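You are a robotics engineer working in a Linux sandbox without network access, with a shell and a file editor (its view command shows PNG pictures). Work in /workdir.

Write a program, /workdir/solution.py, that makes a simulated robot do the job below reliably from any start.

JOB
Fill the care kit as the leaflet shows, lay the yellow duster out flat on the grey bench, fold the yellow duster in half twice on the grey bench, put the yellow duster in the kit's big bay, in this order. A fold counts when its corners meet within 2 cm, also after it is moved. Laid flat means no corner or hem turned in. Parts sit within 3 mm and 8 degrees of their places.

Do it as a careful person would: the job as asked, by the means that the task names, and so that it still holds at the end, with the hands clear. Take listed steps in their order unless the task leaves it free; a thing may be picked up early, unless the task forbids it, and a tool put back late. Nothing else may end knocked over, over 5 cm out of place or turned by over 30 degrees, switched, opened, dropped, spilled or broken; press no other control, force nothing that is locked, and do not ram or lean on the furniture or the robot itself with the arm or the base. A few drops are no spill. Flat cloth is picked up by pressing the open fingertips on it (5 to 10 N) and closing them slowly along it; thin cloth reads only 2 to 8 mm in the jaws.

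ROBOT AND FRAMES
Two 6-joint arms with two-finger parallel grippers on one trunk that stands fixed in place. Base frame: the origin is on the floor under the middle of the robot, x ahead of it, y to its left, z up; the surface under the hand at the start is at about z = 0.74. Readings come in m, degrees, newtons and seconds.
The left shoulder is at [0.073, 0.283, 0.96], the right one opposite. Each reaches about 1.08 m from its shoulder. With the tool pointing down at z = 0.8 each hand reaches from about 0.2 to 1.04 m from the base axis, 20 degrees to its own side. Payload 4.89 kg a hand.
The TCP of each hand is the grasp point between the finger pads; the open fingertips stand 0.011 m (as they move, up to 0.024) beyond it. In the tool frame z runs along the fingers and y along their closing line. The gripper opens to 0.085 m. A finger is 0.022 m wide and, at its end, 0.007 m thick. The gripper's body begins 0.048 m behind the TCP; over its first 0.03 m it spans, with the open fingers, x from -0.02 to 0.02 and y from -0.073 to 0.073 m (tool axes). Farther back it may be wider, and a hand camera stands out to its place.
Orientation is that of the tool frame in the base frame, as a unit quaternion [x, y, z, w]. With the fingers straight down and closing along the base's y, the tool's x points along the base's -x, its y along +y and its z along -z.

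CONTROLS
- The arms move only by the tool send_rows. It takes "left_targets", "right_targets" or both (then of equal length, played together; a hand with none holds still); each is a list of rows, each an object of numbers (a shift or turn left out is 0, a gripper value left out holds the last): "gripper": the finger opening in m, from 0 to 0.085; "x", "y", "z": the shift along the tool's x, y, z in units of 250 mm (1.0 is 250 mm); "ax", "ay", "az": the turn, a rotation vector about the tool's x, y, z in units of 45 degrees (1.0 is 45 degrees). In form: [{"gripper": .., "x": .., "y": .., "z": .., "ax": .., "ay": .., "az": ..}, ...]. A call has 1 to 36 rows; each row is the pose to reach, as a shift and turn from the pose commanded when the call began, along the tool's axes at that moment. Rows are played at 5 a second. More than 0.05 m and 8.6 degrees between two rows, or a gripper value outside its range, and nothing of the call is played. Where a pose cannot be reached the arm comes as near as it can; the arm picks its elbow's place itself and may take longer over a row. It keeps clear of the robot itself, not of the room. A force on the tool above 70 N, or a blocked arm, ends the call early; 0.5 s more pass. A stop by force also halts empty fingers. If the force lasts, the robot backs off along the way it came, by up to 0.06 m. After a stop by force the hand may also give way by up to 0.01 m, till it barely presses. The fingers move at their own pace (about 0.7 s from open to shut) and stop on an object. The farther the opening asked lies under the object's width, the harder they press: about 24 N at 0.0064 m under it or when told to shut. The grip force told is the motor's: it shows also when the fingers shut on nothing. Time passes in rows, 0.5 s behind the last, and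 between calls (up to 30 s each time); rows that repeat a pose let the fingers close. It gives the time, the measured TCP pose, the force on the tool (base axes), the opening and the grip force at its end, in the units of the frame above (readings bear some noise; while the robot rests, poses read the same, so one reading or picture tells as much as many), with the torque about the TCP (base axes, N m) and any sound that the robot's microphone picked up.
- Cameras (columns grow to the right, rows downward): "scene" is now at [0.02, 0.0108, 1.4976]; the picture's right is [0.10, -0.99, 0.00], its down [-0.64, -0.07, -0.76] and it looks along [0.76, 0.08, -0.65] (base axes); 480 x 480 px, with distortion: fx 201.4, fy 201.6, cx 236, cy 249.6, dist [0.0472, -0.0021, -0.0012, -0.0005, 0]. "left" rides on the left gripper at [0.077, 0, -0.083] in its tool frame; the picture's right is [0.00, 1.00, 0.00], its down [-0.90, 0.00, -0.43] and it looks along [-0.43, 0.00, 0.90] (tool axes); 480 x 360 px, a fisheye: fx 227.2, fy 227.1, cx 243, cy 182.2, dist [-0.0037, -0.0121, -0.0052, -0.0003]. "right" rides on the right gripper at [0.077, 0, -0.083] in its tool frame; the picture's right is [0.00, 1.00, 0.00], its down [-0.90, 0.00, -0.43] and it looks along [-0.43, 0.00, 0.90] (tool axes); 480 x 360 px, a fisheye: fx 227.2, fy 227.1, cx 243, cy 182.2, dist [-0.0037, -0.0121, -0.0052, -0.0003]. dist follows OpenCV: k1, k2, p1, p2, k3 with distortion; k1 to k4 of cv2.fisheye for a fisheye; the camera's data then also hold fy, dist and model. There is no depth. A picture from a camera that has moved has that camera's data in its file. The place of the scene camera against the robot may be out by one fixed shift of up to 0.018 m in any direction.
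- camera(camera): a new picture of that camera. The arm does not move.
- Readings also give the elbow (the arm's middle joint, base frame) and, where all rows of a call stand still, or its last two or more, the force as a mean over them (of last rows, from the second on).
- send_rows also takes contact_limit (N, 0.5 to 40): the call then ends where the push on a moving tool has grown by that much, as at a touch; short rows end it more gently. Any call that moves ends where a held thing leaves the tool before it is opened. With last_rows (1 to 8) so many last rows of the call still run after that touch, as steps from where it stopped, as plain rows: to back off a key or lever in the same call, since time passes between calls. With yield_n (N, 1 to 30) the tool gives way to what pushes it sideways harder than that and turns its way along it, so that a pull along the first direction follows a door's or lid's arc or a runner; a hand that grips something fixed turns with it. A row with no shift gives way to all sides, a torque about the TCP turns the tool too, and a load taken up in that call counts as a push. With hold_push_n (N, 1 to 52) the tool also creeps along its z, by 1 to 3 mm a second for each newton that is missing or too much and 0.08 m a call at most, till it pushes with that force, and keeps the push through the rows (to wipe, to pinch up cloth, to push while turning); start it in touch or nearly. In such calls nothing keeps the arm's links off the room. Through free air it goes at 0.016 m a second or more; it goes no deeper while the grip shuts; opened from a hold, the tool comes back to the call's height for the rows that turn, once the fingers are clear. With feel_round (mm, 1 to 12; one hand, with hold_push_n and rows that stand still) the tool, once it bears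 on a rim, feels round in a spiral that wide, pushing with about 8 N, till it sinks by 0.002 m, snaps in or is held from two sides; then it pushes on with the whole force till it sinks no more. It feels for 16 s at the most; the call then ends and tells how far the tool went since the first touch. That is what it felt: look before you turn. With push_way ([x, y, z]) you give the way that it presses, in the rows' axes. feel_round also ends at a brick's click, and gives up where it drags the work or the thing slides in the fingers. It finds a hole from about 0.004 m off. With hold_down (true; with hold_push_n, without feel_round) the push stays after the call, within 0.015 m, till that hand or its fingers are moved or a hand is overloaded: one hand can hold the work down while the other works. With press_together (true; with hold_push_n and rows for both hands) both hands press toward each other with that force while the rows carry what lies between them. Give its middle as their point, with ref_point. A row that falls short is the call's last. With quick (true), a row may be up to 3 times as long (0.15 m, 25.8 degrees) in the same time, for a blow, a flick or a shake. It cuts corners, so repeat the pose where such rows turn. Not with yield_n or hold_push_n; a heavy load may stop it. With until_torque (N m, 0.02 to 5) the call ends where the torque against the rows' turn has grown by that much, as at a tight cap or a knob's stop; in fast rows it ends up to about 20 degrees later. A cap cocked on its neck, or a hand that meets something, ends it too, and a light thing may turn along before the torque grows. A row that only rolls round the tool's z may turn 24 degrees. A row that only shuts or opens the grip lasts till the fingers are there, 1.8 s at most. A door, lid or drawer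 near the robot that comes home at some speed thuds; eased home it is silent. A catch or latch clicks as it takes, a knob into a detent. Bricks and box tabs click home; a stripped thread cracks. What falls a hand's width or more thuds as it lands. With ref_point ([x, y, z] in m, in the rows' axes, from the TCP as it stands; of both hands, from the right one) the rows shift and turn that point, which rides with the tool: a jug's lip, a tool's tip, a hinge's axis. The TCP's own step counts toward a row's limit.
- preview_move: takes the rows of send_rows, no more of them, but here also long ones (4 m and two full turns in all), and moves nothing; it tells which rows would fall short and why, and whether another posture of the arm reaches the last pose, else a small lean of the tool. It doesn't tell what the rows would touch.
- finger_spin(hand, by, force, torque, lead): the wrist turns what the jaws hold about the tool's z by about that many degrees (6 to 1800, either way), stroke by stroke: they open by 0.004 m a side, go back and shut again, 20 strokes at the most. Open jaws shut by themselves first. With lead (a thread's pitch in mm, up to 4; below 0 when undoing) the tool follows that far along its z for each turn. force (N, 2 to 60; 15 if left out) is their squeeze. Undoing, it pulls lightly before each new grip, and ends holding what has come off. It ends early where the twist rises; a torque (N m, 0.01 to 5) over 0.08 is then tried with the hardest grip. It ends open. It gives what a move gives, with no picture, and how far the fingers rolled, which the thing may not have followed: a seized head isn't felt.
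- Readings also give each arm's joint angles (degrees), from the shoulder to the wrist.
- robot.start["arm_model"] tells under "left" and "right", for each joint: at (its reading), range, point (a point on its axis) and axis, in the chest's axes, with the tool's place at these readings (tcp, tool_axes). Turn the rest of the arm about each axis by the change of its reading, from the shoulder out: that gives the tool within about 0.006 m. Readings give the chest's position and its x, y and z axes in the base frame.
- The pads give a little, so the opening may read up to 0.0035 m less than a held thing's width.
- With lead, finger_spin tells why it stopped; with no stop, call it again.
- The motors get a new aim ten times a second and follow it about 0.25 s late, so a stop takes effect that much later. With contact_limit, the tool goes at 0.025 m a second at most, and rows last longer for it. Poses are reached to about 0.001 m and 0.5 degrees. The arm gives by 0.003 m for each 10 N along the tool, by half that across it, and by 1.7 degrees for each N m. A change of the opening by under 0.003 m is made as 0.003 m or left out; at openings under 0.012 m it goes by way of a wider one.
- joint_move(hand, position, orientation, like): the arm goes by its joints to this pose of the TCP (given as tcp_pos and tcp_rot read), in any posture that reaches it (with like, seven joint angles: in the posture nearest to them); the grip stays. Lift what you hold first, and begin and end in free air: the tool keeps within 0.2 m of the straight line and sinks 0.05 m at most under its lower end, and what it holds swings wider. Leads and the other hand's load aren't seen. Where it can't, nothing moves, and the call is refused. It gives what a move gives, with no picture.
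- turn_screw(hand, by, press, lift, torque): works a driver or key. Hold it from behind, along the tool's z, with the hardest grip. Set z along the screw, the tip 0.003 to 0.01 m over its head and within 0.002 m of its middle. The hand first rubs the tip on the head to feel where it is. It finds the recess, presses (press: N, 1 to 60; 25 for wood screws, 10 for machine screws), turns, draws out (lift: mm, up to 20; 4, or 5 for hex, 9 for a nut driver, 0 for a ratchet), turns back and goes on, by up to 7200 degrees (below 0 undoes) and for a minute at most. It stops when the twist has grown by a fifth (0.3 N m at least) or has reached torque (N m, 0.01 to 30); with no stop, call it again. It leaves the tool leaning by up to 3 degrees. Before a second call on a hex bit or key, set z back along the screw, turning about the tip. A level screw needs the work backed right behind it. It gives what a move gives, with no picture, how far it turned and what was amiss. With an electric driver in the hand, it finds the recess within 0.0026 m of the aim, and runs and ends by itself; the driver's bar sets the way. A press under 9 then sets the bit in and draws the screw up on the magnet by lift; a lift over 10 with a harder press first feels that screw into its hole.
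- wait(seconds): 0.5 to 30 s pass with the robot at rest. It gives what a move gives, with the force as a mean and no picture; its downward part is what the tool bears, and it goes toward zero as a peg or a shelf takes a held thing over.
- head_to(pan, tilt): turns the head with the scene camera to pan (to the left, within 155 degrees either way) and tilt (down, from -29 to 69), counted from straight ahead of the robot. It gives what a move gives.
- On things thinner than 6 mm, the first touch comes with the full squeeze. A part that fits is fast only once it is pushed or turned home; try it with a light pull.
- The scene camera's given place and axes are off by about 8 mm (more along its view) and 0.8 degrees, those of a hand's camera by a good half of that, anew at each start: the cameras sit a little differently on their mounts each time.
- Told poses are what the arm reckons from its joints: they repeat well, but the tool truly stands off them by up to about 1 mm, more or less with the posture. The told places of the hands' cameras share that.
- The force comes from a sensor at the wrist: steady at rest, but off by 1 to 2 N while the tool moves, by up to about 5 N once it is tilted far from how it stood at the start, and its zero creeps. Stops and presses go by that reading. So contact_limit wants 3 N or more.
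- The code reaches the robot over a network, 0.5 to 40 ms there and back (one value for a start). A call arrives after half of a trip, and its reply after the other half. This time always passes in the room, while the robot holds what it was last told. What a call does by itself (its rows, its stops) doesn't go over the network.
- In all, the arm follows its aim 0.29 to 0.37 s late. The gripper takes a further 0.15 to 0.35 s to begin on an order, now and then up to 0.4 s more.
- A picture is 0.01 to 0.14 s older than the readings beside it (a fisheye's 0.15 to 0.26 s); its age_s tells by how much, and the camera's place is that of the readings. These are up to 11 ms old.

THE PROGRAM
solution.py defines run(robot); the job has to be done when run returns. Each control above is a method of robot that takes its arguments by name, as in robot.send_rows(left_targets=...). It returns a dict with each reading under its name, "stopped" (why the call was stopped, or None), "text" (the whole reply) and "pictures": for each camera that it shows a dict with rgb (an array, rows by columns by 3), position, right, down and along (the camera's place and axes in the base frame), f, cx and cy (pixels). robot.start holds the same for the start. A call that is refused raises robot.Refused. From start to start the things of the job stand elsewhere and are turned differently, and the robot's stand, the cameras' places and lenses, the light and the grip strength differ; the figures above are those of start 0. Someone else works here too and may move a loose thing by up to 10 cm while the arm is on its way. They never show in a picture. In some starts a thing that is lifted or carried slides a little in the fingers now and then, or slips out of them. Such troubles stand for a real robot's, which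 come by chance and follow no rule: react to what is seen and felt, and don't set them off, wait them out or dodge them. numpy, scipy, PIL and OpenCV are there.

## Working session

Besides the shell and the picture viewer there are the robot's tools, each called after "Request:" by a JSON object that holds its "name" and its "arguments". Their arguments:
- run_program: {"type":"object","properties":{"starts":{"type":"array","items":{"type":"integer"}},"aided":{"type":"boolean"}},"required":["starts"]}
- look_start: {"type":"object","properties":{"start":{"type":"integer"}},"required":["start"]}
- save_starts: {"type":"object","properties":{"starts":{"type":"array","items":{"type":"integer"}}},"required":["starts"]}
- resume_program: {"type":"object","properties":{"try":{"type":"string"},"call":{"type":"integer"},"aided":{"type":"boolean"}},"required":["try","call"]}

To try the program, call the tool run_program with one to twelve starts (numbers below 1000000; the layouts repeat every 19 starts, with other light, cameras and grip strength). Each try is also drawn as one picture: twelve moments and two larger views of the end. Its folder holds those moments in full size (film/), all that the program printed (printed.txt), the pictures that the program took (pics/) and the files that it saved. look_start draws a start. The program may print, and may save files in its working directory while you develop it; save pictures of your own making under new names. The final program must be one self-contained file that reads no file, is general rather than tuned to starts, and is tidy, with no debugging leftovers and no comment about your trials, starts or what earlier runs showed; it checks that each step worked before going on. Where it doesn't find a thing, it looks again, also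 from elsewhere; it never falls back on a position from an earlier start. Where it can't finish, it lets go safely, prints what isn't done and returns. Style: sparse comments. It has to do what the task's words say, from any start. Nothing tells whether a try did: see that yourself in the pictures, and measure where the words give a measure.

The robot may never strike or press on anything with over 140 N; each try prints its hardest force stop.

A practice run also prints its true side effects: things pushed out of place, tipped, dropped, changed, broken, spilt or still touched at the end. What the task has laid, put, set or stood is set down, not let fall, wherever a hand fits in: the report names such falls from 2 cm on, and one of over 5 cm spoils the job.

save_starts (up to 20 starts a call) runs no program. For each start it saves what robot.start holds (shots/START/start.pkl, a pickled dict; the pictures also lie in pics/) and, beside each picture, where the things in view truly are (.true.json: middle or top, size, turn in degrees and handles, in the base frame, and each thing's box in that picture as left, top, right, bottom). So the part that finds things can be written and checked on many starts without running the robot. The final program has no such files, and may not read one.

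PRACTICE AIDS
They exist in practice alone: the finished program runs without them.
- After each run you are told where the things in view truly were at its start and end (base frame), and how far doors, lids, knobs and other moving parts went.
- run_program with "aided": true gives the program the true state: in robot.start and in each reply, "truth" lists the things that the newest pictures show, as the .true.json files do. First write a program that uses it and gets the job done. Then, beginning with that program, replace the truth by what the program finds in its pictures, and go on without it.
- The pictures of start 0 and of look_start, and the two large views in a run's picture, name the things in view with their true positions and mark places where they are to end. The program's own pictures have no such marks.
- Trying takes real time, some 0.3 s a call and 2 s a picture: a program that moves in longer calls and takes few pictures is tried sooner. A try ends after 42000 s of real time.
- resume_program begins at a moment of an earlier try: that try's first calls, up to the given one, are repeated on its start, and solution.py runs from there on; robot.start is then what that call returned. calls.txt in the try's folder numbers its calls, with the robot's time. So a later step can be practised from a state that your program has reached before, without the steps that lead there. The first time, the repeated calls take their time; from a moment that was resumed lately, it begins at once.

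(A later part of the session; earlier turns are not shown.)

```bash
cd /workdir; cat src/b3_tray.py src/b4_scene.py
```

```text
# ---------------------------------------------------------------- the tray, the board and the bench

# The leaflet's order; each place from the tray's middle, and the radius of the ring or rim around it.
HOLES = {"cream stick": (0.133, 0.096, 0.0143), "orange stick": (0.133, 0.051, 0.0139),
         "brown stick": (0.133, 0.006, 0.0138), "black stick": (0.133, -0.039, 0.0137),
         "brush": (0.133, -0.091, 0.0116), "green tin": (0.072, 0.078, 0.0303), "red tin": (0.072, 0, 0.0303),
         "bottle": (0.072, -0.078, 0.0174)}
BAY = np.array([[-0.1565, -0.1115], [0.035, 0.1115]])
FLOOR, DEPTH = BENCH + 0.006, 0.016


class Slab:
    """A rectangular thing on the bench; p is the middle of its outline, which lies at the level top."""
    yaws = range(-90, 90, 3)

    def __init__(self, xy, yaw):
        self.p, self.R = at(xy, self.top), turn(UP, yaw)
        self.points, self.tangents = self.outline(0.008)

    @classmethod
    def outline(cls, spacing):
        return rectangle(-cls.half, cls.half, spacing)

    def prior(self):
        return self.p, self.R, np.diag(np.array([0.02, 0.02, 1e-5, 1e-5, 1e-5, 0.1]) ** -2)

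    def edges(self, eye):
        return self.p + self.points @ self.R.T, self.tangents @ self.R.T

    def hides(self, points, eye):
        share = np.maximum(self.top - points[:, 2:], 0) / (eye[2] - points[:, 2:])
        return (points[:, 2] < self.top - 0.001) & self.solid(points + share * (eye - points))

    def local(self, xy):
        return (np.asarray(xy)[..., :2] - self.p[:2]) @ self.R[:2, :2]

    def place(self, xy, z):
        return at(self.p + self.R @ at(xy, 0), z)

    def outside(self, xy):
        """How far these places are from it, seen from above."""
        return norm(np.maximum(abs(self.local(xy)) - self.half, 0))

    def solid(self, points):
        return self.outside(points) == 0

    @classmethod
    def find(cls, views, grid, others=()):
        """The best match in these views, by the step from dark to light across its outline."""
        slopes = 0
        for view in views:
            uv = view.project(grid.points(cls.top))
            image = cv2.GaussianBlur(pick(view.tint, uv)[..., 0], (0, 0), 1)
            slopes = slopes + np.clip(np.gradient(image), -0.03, 0.03) * (pick(view.clear, uv) > 0.99)
        span, options = int(norm(cls.half) / grid.cell) + 1, []
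        for yaw in cls.yaws:
            points, tangents = (v @ turn(UP, yaw).T for v in cls.outline(grid.cell))
            kernels = np.zeros((2, 2 * span + 1, 2 * span + 1), np.float32)
            i, j = np.round(points[:, :2] / grid.cell + span).astype(int).T
            kernels[:, i, j] = np.cross(UP, tangents)[:, :2].T
            score = sum(cv2.filter2D(s, -1, k, borderType=cv2.BORDER_CONSTANT) for s, k in zip(slopes, kernels))
            options += [(score.max(), cls(xy, yaw)) for xy in grid.peaks(score, 1, 0)]
        found = [slab for _, slab in sorted(options, key=lambda option: -option[0])[:2]]
        for slab in found:
            fit([slab], views, others)
        return max(found, key=lambda slab: slab.sharp, default=None)


class Board(Slab):
    top, half = BENCH + 0.008, np.array([0.15, 0.105])


class Leaflet(Slab):
    """It stands like a tent, and is found by the foot of its face."""
    top, half, yaws = BENCH, np.array([0.097, 0.21]), range(-39, 40, 2)

    @classmethod
    def outline(cls, spacing):
        points, tangents = super().outline(spacing)
        foot = points[:, 0] < 0.001 - cls.half[0]
        return points[foot], tangents[foot]

    def screens(self, xy):
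        """Whether these places lie under it or behind it, where its pictures would seem to be."""
        x, y = np.moveaxis(self.local(xy), -1, 0)
        return (x > 0.004 - self.half[0]) & (abs(y) < self.half[1] + 0.01 + 0.3 * (x + self.half[0]))

    def skin(self):
        x, y = np.meshgrid(np.linspace(-1, 1, 31), np.linspace(-1, 1, 25))
        return self.p + np.dstack([x * self.half[0], y * self.half[1], 0.268 * (1 - abs(x))]).reshape(-1, 3) @ self.R.T


class Tray(Slab):
    top, half, yaws = FLOOR + DEPTH, np.array([0.165, 0.12]), range(-180, 180, 3)

    def __init__(self, xy, yaw):
        super().__init__(xy, yaw)
        lines = [(self.points, self.tangents), rectangle(*BAY)]
        lines += [([x, y, 0] + r * ring(r, 0.002), np.cross(UP, ring(r, 0.002))) for x, y, r in HOLES.values()]
        self.points, self.tangents = (np.vstack(v) for v in zip(*lines))

    def solid(self, points):
        xy = self.local(points)
        return super().solid(points) & ~((xy > BAY[0]) & (xy < BAY[1])).all(-1)

    def seated(self, name):
        """The part as it stands in its hole."""
        part = Part(name, self.place(HOLES[name], FLOOR))
        part.p[2] += part.height / 2
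        return part


def bench_edges(views, tray):
    """The x of the bench's front edge and the y of its left end, where the wooden trim meets the grey top."""
    grid = Grid([0.25, -0.6], [1.0, 1.0], 0.002)
    tint, seen = grid.mosaic(views, [view.tint[..., 2] for view in views])
    valid = cv2.erode(np.uint8((seen > 0) & (tray.outside(grid.xy) > 0.02)), np.ones((7, 7)))
    along_x, along_y = np.gradient(cv2.GaussianBlur(tint.clip(0, 0.3), (0, 0), 1)) * valid
    front = along_x.sum(1).argmin()
    end = (along_y[front:].sum(0) * (grid.xy[0, :, 1] > tray.p[1])).argmax()
    return grid.place((front, end)) + [-0.003, 0.003]


# ---------------------------------------------------------------- the scene

class Scene:
    """What is known of the bench, and moves that keep clear of it."""

    def __init__(self, rig):
        self.rig, self.parts = rig, {}
        self.duster = np.zeros((0, 3))
        self.tray = self.board = self.leaflet = None

    def survey(self):
        """Finds the things on the bench, and where the cameras really sit on the hands."""
        for x, y in (0.56, 0.3), (0.68, 0.34), (0.5, 0.36), (0.62, 0.2):
            high = {arm: at([x, arm.sign * y], 1.07) for arm in self.rig.arms}
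            self.rig.move({arm: [(at(arm.p, max(arm.p[2], 1.06)),), (p, arm.leaning(p, down()), OPEN)]
                           for arm, p in high.items()}, rest=2)
            try:
                return self.find_things(*map(self.rig.look, self.rig.arms))
            except Trouble as trouble:
                print("survey:", trouble)
        raise Lost("the things on the bench could not be made out")

    def calibrate(self, arm, slab, views):
        fit([slab], views, reaches=np.geomspace(0.01, 0.001, 10), mount=arm.mount)
        if slab.sharp < 0.7:
            arm.mount[:] = 0
            raise Trouble("the %s camera's views do not agree" % arm.side)

    def find_things(self, left_view, right_view):
        left, right = self.rig.arms
        views = [left_view, right_view]
        self.tray = Tray.find([left_view], Grid([0.3, -0.2], [1.2, 0.8], 0.004))
        if self.tray is None or self.tray.sharp < 0.45:
            raise Trouble("the tray is not in sight")
        beside = Grid([0.3, -0.8], [1.2, self.tray.p[1] - 0.3], 0.004)
        self.board = Board.find([right_view], beside)
        if self.board is None or self.board.sharp < 0.3:
            raise Trouble("the parts board is not in sight")
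        self.front, self.end = bench_edges(views, self.tray)
        behind = Grid([self.front + 0.25, -0.6], [self.front + 0.75, 0.7], 0.004)
        self.leaflet = Leaflet.find(views, behind)
        left.parked = at([0.42, min(0.5, self.end - 0.2)], 1.02), down()
        self.update()

        holes = self.tray.place((0.06, 0), BENCH)
        of_tray = self.views(left, [(holes - [0.06, 0, 0], 0, 0.27), (holes, 75, 0.14), (holes, -75, 0.14),
                                    (holes + [0.03, 0, 0], 0, 0.14)])
        self.calibrate(left, self.tray, [left_view, *of_tray])
        self.park(left)
        of_parts = self.views(right, [(self.board.p + [x, y, 0], yaw, height) for x, y, yaw, height in (
            (-0.06, 0, 0, 0.26), (0, -0.03, 80, 0.21), (0, 0.03, -80, 0.21), (0.1, -0.02, 0, 0.22))])
        self.calibrate(right, self.board, [right_view, *of_parts])
        around = Grid([self.front - 0.03, self.board.p[1] - 0.3], self.board.p + 0.33, 0.003)
        found = sum((search(name, of_parts, around) for name in HOLES), [])
        for part in sorted(found, key=lambda part: -part.mark):
            if part.mark > SURE and part.name not in self.parts and all(
                    norm(part.p - other.p) > 0.02 for other in self.parts.values()):
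                self.parts[part.name] = part
        for part in self.parts.values():
            self.seat(part)
        fit([self.board, *self.parts.values()], of_parts, reaches=(0.002, 0.001, 0.001), mount=right.mount)
        views += of_tray + of_parts
        self.front, self.end = bench_edges(views, self.tray)
        self.leaflet = Leaflet.find(views, behind)
        self.chart_duster(views)

    def chart_duster(self, views):
        grid = Grid([self.front, -0.7], [self.front + 0.55, 0.7], 0.005)
        yellow, seen = grid.mosaic(views, [view.yellow() for view in views], BENCH + 0.01)
        mask = (yellow > 0.5) & (self.tray.outside(grid.xy) > 0.005) & (self.leaflet.outside(grid.xy) > 0.01)
        for part in self.parts.values():
            mask &= norm(grid.xy - part.p[:2]) > 0.04
        mask = cv2.morphologyEx(mask.astype(np.uint8), cv2.MORPH_OPEN, np.ones((5, 5)))
        height = np.minimum(0.03 + 2 * grid.cell * cv2.distanceTransform(mask, cv2.DIST_L2, 3), 0.08)
        cells = (mask > 0) & (np.indices(mask.shape) % 2 == 0).all(0)
        self.duster = np.vstack([np.column_stack([grid.xy[cells], BENCH + s * height[cells]]) for s in (0.4, 1)])
        self.update()

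    def update(self, without=None):
        """Gathers points on all that the hands have to keep clear of."""
        skins = [part.skin(0.007)[0] for part in self.others(without)]
        self.cloud = np.vstack([self.duster, self.leaflet.skin(), *skins])

    def others(self, name):
        return [part for part in self.parts.values() if part.name != name]

    def level(self, points):
        """The height of what carries things at these places."""
        z = np.where(np.asarray(points)[..., 0] < self.front - 0.01, 0, BENCH)
        z = np.where(self.board.solid(points), Board.top, z)
        z = np.where(self.tray.outside(points) == 0, FLOOR, z)
        return np.where(self.tray.solid(points), Tray.top, z)

    def seat(self, part):
        """Holds a part that rests on one level to that level in further fits."""
        rims = part.rims()
        levels = self.level(rims)
        sink = rims[:, 2].min() - levels.max()
        if np.ptp(levels) == 0 and abs(sink) < 0.005 and (abs(part.axis[2]) > 0.99 or abs(part.axis[2]) < 0.1):
            if abs(part.axis[2]) > 0.99:
                part.R = frame(np.sign(part.axis[2]) * UP)
                part.allow(0.02, 0.0003, 0.002)
            part.p[2] -= part.rims()[:, 2].min() - levels.max()

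    def walls(self, centres, radii):
        """How far these balls stay from the wall at the bench's left end, its lamp, and the shelf over the back."""
        shelf = norm(np.maximum([self.front + 0.43, 1.28] - centres[:, ::2], 0))
        lamp = norm(np.maximum((centres - [self.front + 0.16, self.end - 0.04, 1.06]) * [1, -1, 1], 0))
        return (np.min([self.end + 0.03 - centres[:, 1], shelf, lamp], 0) - radii).min()

    def headroom(self, p, R, *openings):
        """How far the gripper stays above the bench, the board and the tray."""
        middles, sizes = (np.vstack(v) for v in zip(*map(hand_boxes, openings)))
        points = p + (middles[:, None] + sizes[:, None] * CORNERS).reshape(-1, 3) @ R.T
        return (points[:, 2] - self.level(points)).min()

    def room(self, arm, p, R, opening, held=None):
        """The least distance from the arm, and from what it holds, to the things around; and to what is below."""
        middles, sizes = hand_boxes(opening)
        near = self.cloud[norm(self.cloud - p + 0.08 * R[:, 2]) < 0.23]
        gaps = [0.1, norm(np.maximum(abs(((near - p) @ R)[:, None] - middles) - sizes, 0)).min(initial=1)]
        centres, radii = arm.balls(p, R)
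        gaps.append(self.walls(centres, radii))
        centres, radii = centres[18:54], radii[18:54]
        gaps.append((norm(self.cloud[self.cloud[:, 2] > 0.85][::3, None] - centres) - radii).min(initial=1))
        below = [self.headroom(p, R, opening), (centres[:, 2] - radii).min() - Tray.top]
        if held:
            gaps.append(held.distance(near).min(initial=1))
            below.append((held.rims()[:, 2] - self.level(held.rims())).min())
        return min(gaps), min(below)

    def travel(self, arm, p, R, opening=None, held=None, rest=2):
        """Goes to this pose on the free level that asks for the least way up or down."""
        wide = max(arm.grip, opening or 0) if held is None else 2 * held.radius
        far = norm((p - arm.p)[:2]) > 0.1
        levels = max(arm.p[2], p[2]) + 0.012 * np.arange(-20, 25)
        for z in sorted(levels[levels > BENCH], key=lambda z: abs(z - arm.p[2]) + abs(z - p[2]) - 0.1 * z):
            ends = [(at(q, z), arm.leaning(at(q, z), S, 0.012)) for q, S in ((arm.p, arm.R), (p, R))]
            angle, pose = arm.between(*ends)
            poses = [pose(s) for s in np.linspace(0, 1, 2 + int(max(norm(p - arm.p) / 0.02, angle / 10)))]
            carried = [held and held.moved(q + S @ arm.R.T @ (held.p - arm.p) - held.p, S @ arm.R.T) for q, S in poses]
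            rooms = (self.room(arm, *pose, wide, part) for pose, part in zip(poses, carried))
            if all(around > 0.012 and below > (0.075 if far else 0.012) for around, below in rooms):
                break
        else:
            raise Trouble("the %s hand has no free way" % arm.side)
        poses.append((p, R))
        if p is not arm.parked[0] and min(self.rig.gap({arm: pose}) for pose in poses) < 0.12:
            self.park(self.rig.other(arm))
        if min(self.rig.gap({arm: pose}) for pose in poses) < min(0.03, self.rig.gap({}) - 0.005):
            raise Trouble("the arms are in each other's way")
        self.rig.move({arm: [ends[0], (*ends[1], opening), (p, R)]}, speed=0.13 if held else 0.22, rest=rest)

    def park(self, arm):
        """Takes the arm off to its own side."""
        if norm(arm.p - arm.parked[0]) > 0.02:
            top = at(arm.p, max(arm.p[2], 0.92))
            self.rig.go(arm, top, arm.leaning(top, arm.R, 0.012))
            self.travel(arm, *arm.parked, rest=0)

    def views(self, arm, wishes):
        """Pictures from above these places (place, yaw, height of the hand), as far as the hand can get there."""
        views = []
        for xy, yaw, height in wishes:
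            for back in np.arange(0, 0.3, 0.02):
                p = at(xy[:2] - back * unit(xy - arm.base)[:2], BENCH + height)
                R = arm.leaning(p, down(yaw))
                if self.rig.allows(arm, p, R) and R[2, 2] < -0.8 and min(self.room(arm, p, R, OPEN)) > 0.02:
                    self.travel(arm, p, R, OPEN)
                    views.append(self.rig.look(arm))
                    break
        if not views:
            raise Trouble("the %s hand cannot get a view" % arm.side)
        return views

    def nearest(self, xy):
        return min(self.rig.arms, key=lambda arm: norm(arm.base[:2] - xy[:2]))
```

```bash
cd /workdir; cat src/b5_kit.py
```

```text
# ---------------------------------------------------------------- filling the kit

# The width that the jaws meet, and the heights on the part where its fingertips end from above and cross it aslant.
HOLDS = {"stick": (0.0156, 0.04, 0.052), "brush": (0.0288, 0.056, 0.066), "tin": (0.05, 0.021, 0.026),
         "bottle": (0.034, 0.032, 0.042)}


class Grasp:
    """A way to take a part: the hand's axes, and how far the fingertips pass the axis at some height on it."""

    def __init__(self, arm, part, R, height, past, play):
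        self.arm, self.R, self.height, self.past = arm, R, height, past
        self.width = HOLDS[part.name.split()[-1]][0]
        self.opening = min(OPEN, self.width + 2 * play)
        self.aim(part)

    def aim(self, part):
        self.part = part
        crossing = part.p + part.axis * (self.height - part.height / 2)
        self.p = crossing + self.R[:, 2] * (self.past - fingertip(self.width))

    def after(self, p, spin):
        """The hand's pose that has turned the part by spin and brought its middle to p."""
        return p + spin @ (self.p - self.part.p), spin @ self.R


class Kit:
    def __init__(self, scene):
        self.scene, self.rig = scene, scene.rig
        self.held = self.last = None
        self.doubted, self.failed = [], []

    def fill(self):
        for name in HOLES:
            if name not in self.scene.parts:
                self.seek(name, self.scene.board.p)
        for _ in range(3):
            for name in HOLES:
                if not self.is_home(name):
                    self.bring_home(name)
            if self.inspect():
                return
        raise Trouble("not all parts sit in the kit")

    def is_home(self, name):
        part = self.scene.parts.get(name)
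        if part is None:
            return False
        off = part.p - self.scene.tray.seated(name).p
        return norm(off[:2]) < 0.003 and -0.007 < off[2] < 0.003 and part.axis[2] > 0.993

    def inspect(self):
        """Looks at the tray anew, and at each part in its hole."""
        scene = self.scene
        holes = scene.tray.place((0.08, 0), BENCH)
        views = scene.views(self.rig.left, [(holes, 60, 0.15), (holes, -60, 0.15), (holes + [0.03, 0, 0], 0, 0.15)])
        self.follow_tray(views)
        for name in HOLES:
            if name not in scene.parts or scene.tray.outside(scene.parts[name].p) == 0:
                self.check_hole(name, views)
        return all(map(self.is_home, HOLES))

    def check_hole(self, name, views):
        scene = self.scene
        part = scene.tray.seated(name)
        part.allow(0.002, 0.003, 0.04)
        scene.parts.pop(name, None)
        if part.shows(views, [scene.tray, *scene.others(name)]):
            scene.parts[name] = part

    def follow_tray(self, views, others=()):
        """Fits the tray to these views, finding it anew if it was moved; tells how far it went."""
        scene, old = self.scene, self.scene.tray
        home = [name for name in HOLES if self.is_home(name)]
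        tray = Tray(old.p, heading(old.R[:, 0]))
        fit([tray], views, [*others, *map(old.seated, home)], (0.003, 0.002, 0.001, 0.001))
        if tray.sharp < 0.6:
            tray = Tray.find(views, Grid(old.p - 0.35, old.p + 0.35, 0.004), others)
            if tray is None or tray.sharp < 0.55:
                raise Trouble("the tray is not in sight")
        scene.tray = tray
        scene.parts.update({name: tray.seated(name) for name in home})
        return norm(tray.p - old.p)

    def bring_home(self, name):
        scene = self.scene
        self.last = scene.board.p
        for _ in range(14):
            try:
                if name not in scene.parts:
                    self.seek(name, self.last)
                if self.is_home(name):
                    return
                self.last = scene.parts[name].p
                scene.update(name)
                self.advance(scene.parts[name])
            except Trouble as trouble:
                print("%s: %s" % (name, trouble))
                if self.held:
                    self.abandon()
                scene.parts.pop(name, None)
            scene.update()
        raise Trouble("the %s is not in the kit" % name)

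    def seek(self, name, last):
        """Looks for a part: first where it was last, then all over the bench."""
        scene = self.scene
        if scene.tray.outside(last) < 0.03:
            self.inspect()
        sweep = [at([scene.front + x, y], 0) for x in (0.13, 0.32, 0.5) for y in scene.end - np.arange(0.12, 1.2, 0.25)]
        sweep = [place for place in sweep if scene.leaflet.outside(place) > 0.02]
        for place in (last, *sorted(sweep, key=lambda p: norm(p[:2] - last[:2]))):
            if name in scene.parts:
                return
            try:
                self.spot(name, place, scene.views(scene.nearest(place), [
                    (place - [0.02, 0, 0], 0, 0.23), (place - [0, 0.03, 0], 70, 0.2), (place + [0, 0.03, 0], -70, 0.2)]))
            except Trouble as trouble:
                print("%s: %s" % (name, trouble))
        if name not in scene.parts:
            raise Lost("the %s is nowhere to be seen" % name)

    def spot(self, name, place, views):
        scene, best = self.scene, SURE
        grid = Grid([max(place[0] - 0.25, scene.front - 0.03), place[1] - 0.25], place + 0.25, 0.003)
        for level, aslant in (BENCH + 0.004, False), (Tray.top, False), (BENCH + 0.004, True):
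            found = search(name, views, grid, scene.others(name), level, aslant) if best < 0.68 else []
            for part in [part for part in found if not scene.leaflet.screens(part.p)][:2]:
                scene.seat(part)
                if part.settle(views, [scene.tray, *scene.others(name)], (0.002, 0.001)) > best:
                    scene.parts[name], best = part, part.mark + 0.05

    def advance(self, part):
        """One carry: into its hole if the left hand can do that, else to where and how it serves better."""
        direct = part.axis[2] > 0.998 and self.choose_direct(part)
        if direct:
            self.take(direct[0])
            return self.insert(direct[1])
        stances = [True] if part.axis[2] > 0.7 else [True, False] if part.axis[2] > -0.7 else [False]
        for upright, anyhow in [(upright, False) for upright in stances] + [(stances[-1], True)]:
            plan = self.choose_stage(part, upright, anyhow)
            if plan:
                self.take(plan[0])
                return self.set_down(*plan[1:])
        self.failed = []
        self.scene.duster = self.scene.duster[norm(self.scene.duster - part.p) > 0.11]
        raise Trouble("no hand can take it")

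    def grasps(self, part, arm, anyhow=False):
        """The ways to take the part where it is, the best first; anyhow, also those that only get it out."""
        _, tips, crossing = HOLDS[part.name.split()[-1]]
        options = []
        if abs(part.axis[2]) > 0.7:
            upright = part.axis[2] > 0
            pitches = (0, 15) if part.name == "brush" else (0, 15, 30)
            pitches = (-45, -55) if not upright else (-20, 0, 20, 40) if anyhow else pitches
            for yaw, pitch in itertools.product(range(-180, 180, 15), pitches):
                R = aligning(UP, part.axis * np.sign(part.axis[2])) @ down(yaw, pitch)
                height = tips + 0.0003 * abs(pitch) if upright else part.height / 2
                options.append((R, height, [0] if upright else [0.012, 0], 0.0003 * abs(pitch) + 2e-5 * abs(yaw)))
        else:
            heights = part.height * np.array([0.15, 0.32, 0.5, 0.68, 0.85]) if anyhow else [crossing]
            leans, rolls = ((0, -25, 25), (0, -20, 20)) if anyhow else ((0, 42, 52), (0,))
            for height, lean, roll, side in itertools.product(heights, leans, rolls, (0, 180)):
                R = turn(part.axis, roll) @ turn(np.cross(UP, part.axis), lean) @ down(heading(part.axis) + side)
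                cost = anyhow * (0.2 * abs(height - part.height / 2) + 0.0002 * abs(lean) + 0.0004 * abs(roll))
                options.append((R, height, np.arange(min(part.radius, 0.014), -0.003, -0.001), cost))
        grasps = (self.tried(arm, part, *option) for option in options)
        return sorted(filter(None, grasps), key=lambda grasp: -grasp.worth)

    def tried(self, arm, part, R, height, depths, cost):
        """The deepest and widest grasp of this kind that there is room for."""
        for play in 0.012, 0.008, 0.004:
            deep = (Grasp(arm, part, R, height, past, play) for past in depths)
            grasp = next((g for g in deep if self.scene.headroom(g.p, R, g.width, g.opening) > 0.0015), None)
            if grasp is None:
                continue
            if any(arm is a and norm(grasp.p - p) < 0.012 and norm(rotvec(R.T @ S)) < 0.35 for a, p, S in self.failed):
                return None
            if not (arm.reaches(grasp.p, R) and self.rig.allows(arm, grasp.p - 0.04 * R[:, 2], R)):
                return None
            around, below = self.scene.room(arm, grasp.p, R, grasp.opening)
            if around > 0.002 and below > 0.001:
                grasp.worth = min(around, 0.02) + play - cost + 2 * min(grasp.past, 0.003)
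                return grasp
        return None

    def choose(self, grasps, place, axis):
        """The best grasp, and the turn to go with it, that bring the part to this place and axis."""
        best, kinds = None, []
        for grasp in grasps:
            kinds.append(round(20 * grasp.R[:, 2] @ grasp.part.axis + 3 * grasp.R[:, 0] @ grasp.part.axis))
            if kinds.count(kinds[-1]) > 3:
                continue
            arm = grasp.arm
            tipped = aligning(grasp.part.axis, axis)
            for yaw in range(-180, 180, 15) if axis[2] else [0]:
                spin = turn(UP, yaw) @ tipped
                p, R = grasp.after(place, spin)
                worth = grasp.worth - 6e-5 * abs(arm.roll(p, R)) - 1e-5 * abs(yaw)
                if R[2, 2] > -0.6 or best and worth + 0.02 < best[0]:
                    continue
                if arm.reaches(p + 0.03 * UP, R, 0.008) and self.rig.allows(arm, p - 0.04 * R[:, 2], R):
                    around, below = self.scene.room(arm, p, R, grasp.width + 0.016)
                    worth += min(around, 0.02)
                    if around > 0.004 and below > 0.002 and (not best or worth > best[0]):
                        best = worth, grasp, spin, place
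        return best and best[1:]

    def choose_direct(self, part):
        return self.choose(self.grasps(part, self.rig.left), self.scene.tray.seated(part.name).p, UP)

    def free_spots(self, part, margin, arm):
        """Level places with room for the part, which this hand and the left one reach; the handiest first."""
        scene = self.scene
        xy = Grid([scene.front + 0.06, -0.4], [scene.front + 0.42, 0.5], 0.015).xy.reshape(-1, 2)
        xy = xy[np.ptp(scene.level(xy[:, None] + margin * ring(1, 0.5)[:, :2]), axis=1) == 0]
        xy = xy[(scene.level(xy) < Tray.top) & (norm(xy - self.rig.left.base[:2]) < 0.88) & (norm(xy - arm.base[:2]) < 0.9)]
        free = np.array([norm(scene.cloud[:, :2] - spot).min() for spot in xy])
        cost = (norm(xy - part.p[:2]) + norm(xy - scene.tray.place(HOLES[part.name], 0)[:2])
                - 6 * np.minimum(free, 0.08) + 0.1 * (scene.level(xy) == Board.top))
        spots = []
        for k in np.argsort(cost):
            if free[k] > margin and all(norm(xy[k] - spot[:2]) > 0.045 for spot in (part.p, *spots)):
                spots.append(at(xy[k], scene.level(xy[k])))
        return spots[:20]

    def choose_stage(self, part, upright, anyhow):
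        """A plan to put the part down, upright or lying, where the next carry will work."""
        ways = [UP] if upright else [toward(way) for way in (90, -90, 135, -135, 180, 45, -45)]
        for arm in sorted(self.rig.arms, key=lambda arm: norm(arm.base - part.p) - 0.3 * arm.sign):
            grasps = self.grasps(part, arm, anyhow)
            spots = self.free_spots(part, 0.012 + (part.radius if upright else 0.05), arm) if grasps else []
            for spot, way in itertools.product(spots, ways):
                standing = spot + UP * part.height / 2
                later = Part(part.name, standing if upright else spot + UP * part.radius, way)
                plan = self.choose(grasps, later.p, way)
                if plan and (self.choose_direct(later) if upright else
                             any(self.choose(self.grasps(later, hand), standing, UP) for hand in self.rig.arms)):
                    return plan
        return None

    def take(self, grasp):
        scene, rig, arm, name = self.scene, self.rig, grasp.arm, grasp.part.name
        others = [scene.tray, *scene.others(name)]
        confirmed = any(norm(grasp.part.p - p) < 0.004 for p in self.doubted)
        self.failed.append((arm, grasp.p, grasp.R))
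        back = grasp.R[:, 2] * (0.045 if grasp.part.radius > 0.02 else 0.07)
        scene.update()
        scene.travel(arm, grasp.p - back, arm.leaning(grasp.p - back, grasp.R, 0.008), OPEN)
        scene.update(name)
        views = []
        for opening in OPEN, grasp.opening, grasp.opening:
            views.append(rig.look(arm))
            part = grasp.part.moved(0)
            part.slack = grasp.part.slack
            scene.seat(part)
            if part.shows(views, others) and (confirmed or part.moved(0).shows(views[-1:], others)):
                grasp.aim(part)
            elif not confirmed:
                self.doubted.append(grasp.part.p)
                self.failed.pop()
                raise Trouble("it does not show where it was")
            if opening == OPEN:
                rig.go(arm, grasp.p - 0.6 * back, grasp.R, grasp.opening, rest=1)
            if norm(grasp.p - arm.p) < 0.0012:
                break
            self.held = grasp
            if rig.go(arm, grasp.p, rest=2, contact_limit=6):
                raise Trouble("the hand touched something on its way to it")
        self.held, self.doubted = grasp, []
        rig.go(arm, grip=0, rest=1)
        if not -0.011 < arm.width - grasp.width < 0.003:
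            raise Trouble("the jaws did not close on it")
        grasp.p, grasp.R = arm.tcp, arm.axes
        grasp.part.p -= grasp.R[:, 1] * ((grasp.part.p - grasp.p) @ grasp.R[:, 1])
        del scene.parts[name]
        rig.go(arm, arm.p + 0.012 * UP, speed=0.06)
        self.failed = []

    def carried(self):
        """The held part, where the hand has it now."""
        grasp, arm = self.held, self.held.arm
        spin = arm.R @ grasp.R.T
        return grasp.part.moved(arm.p + spin @ (grasp.part.p - grasp.p) - grasp.part.p, spin)

    def holds(self):
        return self.held.arm.grip == 0 and self.held.arm.width > self.held.width - 0.012

    def lower(self, depth, speed=0.008):
        """Goes down until the part bears on something; tells whether it does."""
        arm = self.held.arm
        stopped = self.rig.go(arm, arm.p - depth * UP, speed=speed, contact_limit=3.5)
        if stopped:
            self.rig.go(arm, rest=1)
        if not self.holds():
            raise Trouble("it slipped out of the hand")
        return bool(stopped)

    def set_down(self, spin, place):
        self.scene.travel(self.held.arm, *self.held.after(place + 0.02 * UP, spin), held=self.carried())
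        self.lower(0.032)
        self.let_go()

    def insert(self, spin):
        scene, grasp, arm = self.scene, self.held, self.held.arm
        name = grasp.part.name
        for radius in 3, 5, 7:
            scene.travel(arm, *grasp.after(scene.tray.seated(name).p + (DEPTH + 0.018) * UP, spin), held=self.carried())
            went = self.follow_tray([self.rig.look(arm)], [self.carried()])
            scene.update(name)
            if went < 0.01 and self.enter(*grasp.after(scene.tray.seated(name).p, spin), radius):
                break
        else:
            print("%s: it does not find its hole" % name)
            return self.set_aside()
        self.let_go()
        view = self.rig.look(arm)
        self.follow_tray([view])
        self.check_hole(name, [view])
        if not self.is_home(name):
            self.inspect()

    def enter(self, p, R, radius):
        """Feels the part into the hole, on whose floor it stands at this pose; tells whether it got there."""
        rig, arm = self.rig, self.held.arm

        def arrived():
            high = arm.tcp[2] - p[2]
            return high < 0.0035 or high < DEPTH - 0.002 and self.looks_seated()

        rig.go(arm, at(p, arm.p[2]), R, rest=1)
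        for high, speed in (DEPTH + 0.002, 0.01), (DEPTH - 0.004, 0.004), (-0.004, 0.008):
            if self.lower(arm.p[2] - p[2] - high, speed):
                break
        if arrived():
            return True
        rig.play({arm: [(arm.p, arm.R, 0)] * 4}, hold_push_n=7, feel_round=radius, push_way=(R.T @ -UP).tolist())
        rig.go(arm, arm.p + 0.002 * UP)
        self.lower(max(arm.p[2] - p[2], 0) + 0.006, 0.005)
        if arrived():
            return True
        rig.go(arm, at(arm.p, p[2] + DEPTH + 0.018), speed=0.03)
        return False

    def looks_seated(self):
        """Whether the held part shows on its hole's floor, rather than higher up."""
        scene, name = self.scene, self.held.part.name
        view = self.rig.look(self.held.arm)
        parts = [scene.tray.seated(name).moved(high * UP) for high in (0, 0.008, DEPTH)]
        for part in parts:
            part.allow(0.001, 0.002, 0.02)
            part.settle([view], [scene.tray, *scene.others(name)], (0.002, 0.001))
        return parts[0].sharp > max([0.5] + [part.sharp for part in parts if part.p[2] > parts[0].p[2] + 0.004])

    def set_aside(self):
        grasp = self.held
        for spot in self.free_spots(self.carried(), 0.012 + grasp.part.radius, grasp.arm):
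            plan = self.choose([grasp], spot + UP * grasp.part.height / 2, UP)
            if plan:
                return self.set_down(*plan[1:])
        raise Trouble("there is no room to set it aside")

    def let_go(self):
        grasp, arm = self.held, self.held.arm
        self.rig.settle(arm)
        self.rig.go(arm, arm.p + UP * np.clip(0.0003 * arm.force[2] - 0.0003, 0, 0.005))
        part = self.carried()
        self.rig.go(arm, grip=min(OPEN, grasp.width + 0.016), rest=1)
        self.held, self.last = None, part.p
        part.p[2] += np.clip(self.scene.level(part.p) - part.rims()[:, 2].min(), -0.016, 0)
        self.scene.seat(part)
        self.scene.parts[part.name] = part
        p = arm.p - arm.R[:, 2] * (0.04 if part.radius > 0.02 else 0.062)
        self.rig.move({arm: [(arm.p - 0.03 * arm.R[:, 2],), (p, arm.leaning(p, arm.R, 0.008)), (None, None, OPEN)]},
                      speed=0.1, rest=1)

    def abandon(self):
        """Puts down whatever is still in the hand, and backs away."""
        arm = self.held.arm
        self.rig.settle(arm)
        self.rig.go(arm, rest=2)
        if self.holds():
            self.lower(np.clip(self.carried().rims()[:, 2].min() - BENCH + 0.01, 0.005, 0.2))
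        self.let_go()
```

```bash
cd /workdir/dev; for f in mk.sh kitlog.py clothlog.py exp14.py exp11.py cplan.py t4.py dbg.py off.py sheet.py pic.py; do echo "#### $f"; cat $f; done; ls /workdir; nproc
```

```text
#### mk.sh
#!/bin/bash
# dev build: sources + logging hooks + experiment
cd /workdir; (cat src/*.py; echo; echo "import sys; sys.path.insert(0,'/workdir/dev')"; for f in "$@"; do cat dev/$f; done) > solution.py; python3 -m py_compile solution.py && python3 -m pyflakes solution.py 2>/dev/null | grep -v "may be undefined\|unable to detect" | head
#### kitlog.py
from dbg import *
TN=dict(zip(HOLES,['cream filler stick','orange filler stick','brown filler stick','black filler stick','round wax brush','green wax tin','red wax tin','oil bottle']))
SPY=[None]
def mm(v): return np.round(np.array(v)*1000,1).tolist()
def err(part):
    t=SPY[0].T.get(TN[part.name])
    return 'no truth' if not t else 'err %s tilt %.0f/%s'%(mm(part.p-t['centre']),np.degrees(np.arccos(np.clip(part.axis[2],-1,1))),t['tilt'])
def hook(cls,name,before=None,after=None):
    f=getattr(cls,name)
    def g(self,*a,**k):
        if before: before(self,*a,**k)
        r=f(self,*a,**k)
        if after: after(self,r,*a,**k)
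        return r
    setattr(cls,name,g)
say=lambda *a:SPY[0].say(*a)
def ang(R): return 'yaw %.0f lean %.0f'%(heading(R[:,1])-90,np.degrees(np.arccos(-R[2,2])))
hook(Scene,'survey',after=lambda s,r:[say('front',round(s.front,3),'tray',s.tray.p,round(s.tray.sharp,2),'board',round(s.board.sharp,2),'leaflet',s.leaflet.p,round(heading(s.leaflet.R[:,0])),round(s.leaflet.sharp,2),(SPY[0].T.get('care kit leaflet') or {}).get('centre'),mm(s.rig.left.mount),mm(s.rig.right.mount))]+[print('    ',p.name,round(p.mark,2),err(p)) for p in s.parts.values()])
hook(Kit,'take',before=lambda s,g:say('TAKE',g.part.name,g.arm.side,g.part.p,ang(g.R),'open',round(g.opening,3),'worth',round(g.worth,3)),after=lambda s,r,g:say('  took w',g.arm.width,'mark %.2f'%g.part.mark,err(g.part)))
hook(Kit,'enter',before=lambda s,*a:say('  hold in hand',err(s.carried()),'w',s.held.arm.width))
hook(Kit,'looks_seated',after=lambda s,r:say('  SEATED',r,err(s.scene.tray.seated(s.held.part.name))))
hook(Kit,'set_down',before=lambda s,spin,place:say('SET',place,ang(spin@s.held.R)))
hook(Kit,'insert',before=lambda s,spin:say('INSERT',ang(spin@s.held.R)),after=lambda s,r,spin:[say('  home',s.is_home(p.name),'mark %.2f'%p.mark,mm(p.p-s.scene.tray.seated(p.name).p),err(p)) for p in list(s.scene.parts.values())[-1:]])
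hook(Kit,'follow_tray',after=lambda s,r,*a:say('  tray went',mm(r),round(s.scene.tray.sharp,2)))
hook(Kit,'lower',after=lambda s,r,*a:say('  lower',r,'foot',mm(s.carried().rims()[:,2].min()-BENCH),s.held.arm.force))
hook(Kit,'seek',before=lambda s,n,l:say('SEEK',n,l),after=lambda s,r,n,l:say('  found',s.scene.parts[n].p,'%.2f'%s.scene.parts[n].mark,err(s.scene.parts[n])))
hook(Kit,'inspect',after=lambda s,r:say('INSPECT',r,[(round(float(p.mark),2),mm(norm(p.p-s.scene.tray.seated(p.name).p)),round(np.degrees(np.arccos(p.axis[2])))) for p in s.scene.parts.values() if hasattr(p,'mark')]))
hook(Kit,'abandon',before=lambda s:say('ABANDON'))


def dump(s,*a):
    sc=s.scene; pickle.dump(dict(parts={n:(p.p,p.axis) for n,p in sc.parts.items()},duster=sc.duster,front=sc.front,end=sc.end,slabs=[(t.p,heading(t.R[:,0])) for t in (sc.tray,sc.board,sc.leaflet)]),open('scene%d.pkl'%SPY[0].n,'wb'))
hook(Kit,'choose_stage',after=lambda s,r,p,u,anyhow:anyhow and (say('ANYHOW',bool(r)),dump(s)))
#### clothlog.py
REC=[]
def pv(v): return (v.rgb,v.p,v.R,v.focal,v.middle,v.k,v.hand)
_oi=Outline.__init__
def oi(s,views,grid,allowed,z):
    t=SPY[0].duster(); sc=SC[0]
    REC.append(dict(n=SPY[0].n,views=[pv(v) for v in views],low=grid.low,shape=grid.shape,allowed=np.packbits(allowed),z=z,true=t,front=sc.front,tray=(sc.tray.p,heading(sc.tray.R[:,0])),stage=STAGE[0],last=DU[0].last))
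    pickle.dump(REC,open('looks.pkl','wb'))
    _oi(s,views,grid,allowed,z)
    c=np.array(t[0]); d=norm(c[:,None]-c)
    say('LOOK',STAGE[0],'area %.2f'%s.area,'open',t[1],'whole',int(s.whole),'sides',mm(s.sides()),'flaw',mm(s.flaw()),'true',mm([d[0,1],d[1,2],d[2,3],d[3,0],d[0,2],d[1,3]]),'top',t[2])
Outline.__init__=oi
STAGE=['']; SC=[None]; DU=[None]
for nm in ('spread','fold','fold_again','stow'): hook(Duster,nm,before=lambda s,*a,nm=nm:STAGE.__setitem__(0,nm))
hook(Duster,'__init__',before=lambda s,sc:(SC.__setitem__(0,sc),DU.__setitem__(0,s)))
def _g(s,spots,*a):
    REC[-1]['spots']=[p+R[:,2]*0.02 for p,R in spots.values()]; pickle.dump(REC,open('looks.pkl','wb'))
hook(Duster,'gather',before=_g)
hook(Duster,'drag_out',before=lambda s,spots,l,apart,yaws,away:say('DRAG away',away,'apart %.3f'%apart,list(yaws.values()),[ang(R) for p,R in spots.values()]))
hook(Duster,'release',before=lambda s,*a:say('  release apart %.3f'%norm(s.arms[0].p-s.arms[1].p),[a.width for a in s.arms]))
_p=Rig.play
def p2(s,rows,**o):
    r=_p(s,rows,**o)
    if 'hold_push_n' in o and 'feel_round' not in o: say('  pinch z',[round(a.tcp[2],4) for a in rows],[a.width for a in rows],[round(a.force[2],1) for a in rows])
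    return r
Rig.play=p2
hook(Duster,'let_go',before=lambda s:say('  LETGO',[a.width for a in s.arms]))
#### exp14.py
@quiet
def run(robot):
    spy=SPY[0]=Spy(robot); rig=Rig(spy); scene=Scene(rig); scene.survey()
    scene.parts={n:scene.tray.seated(n) for n in HOLES}
    d=Duster(scene); d.stow(d.fold_again(d.fold(d.spread()))); say('ALL DONE')
#### exp11.py
@quiet
def run(robot):
    spy=SPY[0]=Spy(robot); rig=Rig(spy); scene=Scene(rig); scene.survey(); Kit(scene).fill(); say('KIT DONE')
#### cplan.py
from plan import *
# offline check of the cloth routes with ideal outlines
def rect(sc,x0,x1,y0,y1,yaw=0):
    g=Grid([sc.front-.02,sc.end-1.1],[sc.front+.5,sc.end-.3],.001); c=np.array([x0+x1,y0+y1])/2
    m=(abs((g.xy-c)@turn(UP,yaw)[:2,:2])<np.array([x1-x0,y1-y0])/2).all(-1)
    g.mosaic=lambda *a:(m*1.,np.ones(m.shape)); return Outline([],g,np.ones(m.shape,bool),.742)
if __name__=='__main__':
  for i in map(int,sys.argv[1:]):
    import io,contextlib
    with contextlib.redirect_stdout(io.StringIO()): sc=mock(i)
    Kit(sc); sc.parts={n:sc.tray.seated(n) for n in HOLES}; d=Duster(sc); f=sc.front; out=[]
    def home():
        for a,(p,R,g) in d.lookout().items(): a.p,a.R=p,R
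    log=[]; cl=Duster.clearance
    d.clearance=lambda *a:log.append(cl(d,*a)) or log[-1]
    def stop(spots,*a): raise StopIteration(spots)
    d.gather=stop
    y=np.clip(0,d.y-.09,d.y+.09)
    for nm,o in (('fold',rect(sc,f+.02,f+.333,d.y-.157,d.y+.157)),('fold_again',rect(sc,f+.02,f+.333,y-.078,y+.078)),('stow',rect(sc,f+.02,f+.177,y-.078,y+.078))):
        home(); log.clear()
        try: getattr(d,nm)(o)
        except StopIteration as e: out.append('%s %.3f %s'%(nm,max(log),[ang(R) for p,R in e.value.values()]))
        except Trouble: out.append('%s FAIL %.3f'%(nm,max(log)))
    res=''
    for yaw in (0,30,60):
        o=rect(sc,f+.03,f+.33,d.y-.15,d.y+.15,yaw); opts=o.holds_to_spread(f,np.zeros(3))
        for op in [op for op in opts if op[3]]:
            home(); o.holds_to_spread=lambda *a:[op]
            try: r=d.choose_drag(o); res+='A' if r[-1] else 'T'
            except Trouble: res+='(%d)'%heading(-op[2])
        res+=' '
    print(i,*out,res)
#### t4.py
from cplan import *
import io,contextlib
def why(d,route,opening=PINCH):
    out=[]
    for k,goal in enumerate(route):
        out.append('%d g%.0f'%(k,1000*d.rig.gap(goal))+''.join(' %s%s r%.0f w%.0f'%(a.side[0],'' if a.reaches(*goal[a][:2],.003) else '!d%.2f'%norm(a.wrist_joints(*goal[a][:2])[1]-a.base),1000*d.scene.room(a,*goal[a][:2],opening)[0],1000*d.scene.walls(*a.balls(*goal[a][:2]))) for a in goal))
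    return ' | '.join(out)
for i,nm in ((5,'stow'),(7,'stow'),(15,'stow'),(16,'fold')):
    with contextlib.redirect_stdout(io.StringIO()): sc=mock(i)
    Kit(sc); sc.parts={n:sc.tray.seated(n) for n in HOLES}; d=Duster(sc); f=sc.front
    for a,(p,R,g) in d.lookout().items(): a.p,a.R=p,R
    log=[]; cl=Duster.clearance; d.clearance=lambda *a:log.append((cl(d,*a),a)) or log[-1][0]
    y=np.clip(0,d.y-.09,d.y+.09)
    try: getattr(d,nm)(rect(sc,f+.02,f+.177,y-.078,y+.078) if nm=='stow' else rect(sc,f+.02,f+.333,d.y-.157,d.y+.157))
    except Trouble: pass
    print(i,why(d,*max(log,key=lambda l:l[0])[1]))
#### dbg.py
import os,time,pickle,numpy as np,cv2
import sys,traceback
VERB=True
def quiet(f):
    def run(robot):
        sys.stdout=open('log.txt','w',buffering=1)
        try: f(robot)
        except Exception: traceback.print_exc(file=sys.stdout)
        sys.stdout=sys.__stdout__
    return run
np.set_printoptions(precision=4,suppress=True,linewidth=200)
class Spy:
    def __init__(s,robot):
        s._r=robot; s.start=robot.start; s.Refused=robot.Refused; s.T={}; s.n=0; s.t=robot.start.get('time',0); s.t0=time.time(); s._up(robot.start); s.log=[]
    def _up(s,r):
        for t in r.get('truth') or []: s.T[t['name']]=t
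    def __getattr__(s,k):
        f=getattr(s._r,k)
        def g(**kw):
            r=f(**kw); s.n+=1; s.t=r.get('time',s.t); s.reply=r
            if k=='camera':
                s._up(r); c=kw['camera']; s.log.append((s.n,c,r.get('truth'),getattr(s,'last',s.start)[c+'_gripper_width']))
                pickle.dump(s.log,open('truthlog.pkl','wb'))
            else: s.last=r
            import re
            tx=' | '.join(l for l in r['text'].split('\n') if l.strip() and not re.match(r"(time|left_|right_|chest|head pan|(left|right) joints allow)",l))
            tx=re.sub(r'[^|]*as much as was asked[^|]*','',tx).strip(' |')
            if r.get('stopped') and not tx and VERB: tx='stop '+r['stopped'][:60]+str([r[a+'_tcp_pos'] for a in('left','right') if a+'_targets' in kw])
            if k!='camera' and tx: print(f'   [{s.n}] {k}:',tx[:330])
            return r
        return g
    def say(s,*a): print(f'[{s.n} {s.t:.0f}s {time.time()-s.t0:.0f}r]',*a,flush=True)
    def duster(s):
        d=s.T.get('yellow duster')
        return (d['own_corners'],d['lies_open'],d['top_z']) if d else None
def startno(): return int(os.getcwd().split('start')[-1].split('_')[0])
def draw(name,view,grid,o=None,pts=(),z=0.743,true=None):
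    im=np.ascontiguousarray(view.sample(view.rgb,grid.points(z)))
    px=lambda p:tuple(int(v) for v in ((np.asarray(p[:2])-grid.low)/grid.cell)[::-1])
    if o is not None: cv2.polylines(im,[np.array([px(c) for c in o.corners])],True,(0,0,255),1)
    for p,c in zip(pts,[(255,0,0),(0,160,0)]*4): cv2.circle(im,px(p),9,c,2)
    for p in (true if true is not None else []): cv2.drawMarker(im,px(p),(255,0,255),cv2.MARKER_CROSS,10,2)
    cv2.imwrite(name,im[::-1,::-1,::-1])
#### off.py
import pickle,glob,sys,types,json,numpy as np
sys.path.insert(0,'/workdir/dev')
np.set_printoptions(precision=4,suppress=True,linewidth=200)
exec('\n'.join(open(f).read() for f in sorted(glob.glob('/workdir/src/*.py'))))
def fake(i):
    r=types.SimpleNamespace(start=pickle.load(open(f'/workdir/shots/{i}/start.pkl','rb'))); return Rig(r)
def loadview(f,mount=None,opening=0.085):
    from PIL import Image
    f=f.replace('.png',''); p=json.load(open(f+'.json')); p['rgb']=np.array(Image.open(f+'.png').convert('RGB'))
    C=np.array([p['right'],p['down'],p['along']]).T; T=np.array([[0,1,0],[-.9026,0,-.4304],[-.4304,0,.9026]]).T
    R=C@T.T; return View(p,(np.array(p['position'])-R@[.077,0,-.083],R,opening),np.zeros(6) if mount is None else mount)
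from tr import truth
N=['cream filler stick','orange filler stick','brown filler stick','black filler stick','round wax brush','green wax tin','red wax tin','oil bottle']
def pics(run,cam): return sorted(glob.glob(f'/workdir/runs/{run}/pics/*_{cam}.png'))
def runs(prefix): return sorted((d.split('/')[-1] for d in glob.glob(f'/workdir/runs/{prefix}_*')),key=lambda s:int(s.split('start')[1]))
def lay(run): return int(run.split('start')[1])%19
def truepart(run,k):
    t=truth(lay(run))[N[k]]; ax=UP
    if t['tilt']>80: ax=toward(180 if lay(run)==12 else 0)
    return Part(list(SHAPES)[k],t['centre'],ax)
def overlay(v,things,sc=2,box=None):
    im=cv2.resize(v.rgb,None,fx=sc,fy=sc,interpolation=cv2.INTER_CUBIC)
    for t in things:
        p=t.edges(v.p)[0]
        for o in things: p=p[~o.hides(p,v.p)]
        for u in v.project(p): cv2.circle(im,tuple((((u+.5)*sc-.5)*8).astype(int).tolist()),4,(0,255,255),-1,shift=3)
    if box is not None:
        u=((v.project(box[0])+.5)*sc).astype(int); h=box[1]; im=np.pad(im,((h,h),(h,h),(0,0)))[max(u[1],0):max(u[1],0)+2*h,max(u[0],0):max(u[0],0)+2*h]; im=cv2.resize(im,(2*h,2*h)) if im.size else np.zeros((2*h,2*h,3),np.uint8)
    return im[::-1,::-1]
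def tile(ims,cols,out='/workdir/dev/a.png'):
    ims=list(ims)+[np.zeros_like(ims[0])]*(-len(ims)%cols)
    cv2.imwrite(out,np.vstack([np.hstack(ims[i:i+cols]) for i in range(0,len(ims),cols)])[...,::-1])
_truth=truth
def fulltruth(run):
    T=_truth(lay(run))
    for n,c,t in pickle.load(open(f'/workdir/runs/{run}/truthlog.pkl','rb')):
        for o in t or []: T.setdefault(o['name'],o)
    return T
#### sheet.py
import sys
from PIL import Image, ImageDraw
# usage: sheet.py out cols scale [r] files...
out=sys.argv[1]; cols=int(sys.argv[2]); sc=float(sys.argv[3]); fs=sys.argv[4:]
rot=fs[0]=='r'
if rot: fs=fs[1:]
import os
fs=[f for f in fs if os.path.exists(f)]
ims=[Image.open(f).convert('RGB') for f in fs]
if rot: ims=[i.rotate(180) if 'scene' not in f else i for i,f in zip(ims,fs)]
ims=[i.resize((int(i.width*sc),int(i.height*sc)),Image.LANCZOS) for i in ims]
w=max(i.width for i in ims); h=max(i.height for i in ims)
W=Image.new('RGB',(w*cols,h*((len(ims)+cols-1)//cols)))
for k,im in enumerate(ims):
    ImageDraw.Draw(im).text((3,3),'/'.join(fs[k].split('/')[-3:]).replace('pics/',''),fill=(0,255,255))
    W.paste(im,((k%cols)*w,(k//cols)*h))
W.save(out)
#### pic.py
import sys,glob,pickle
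def pic(run,n):
    d=f'/workdir/runs/{run}'; log=pickle.load(open(d+'/truthlog.pkl','rb')); fs=[f for f in sorted(glob.glob(d+'/pics/*.png'),key=lambda f:int(f.split('/')[-1].split('_')[0])) if '/000_' not in f]
    k=max(i for i,e in enumerate(log) if e[0]<=n); return fs[k]
if __name__=='__main__':
    for a in sys.argv[2:]: s,n=a.split(':'); print(pic(f'{sys.argv[1]}_start{s}',int(n)))
__pycache__
dev
pics
runs
shots
solution.py
src
start0
2
```

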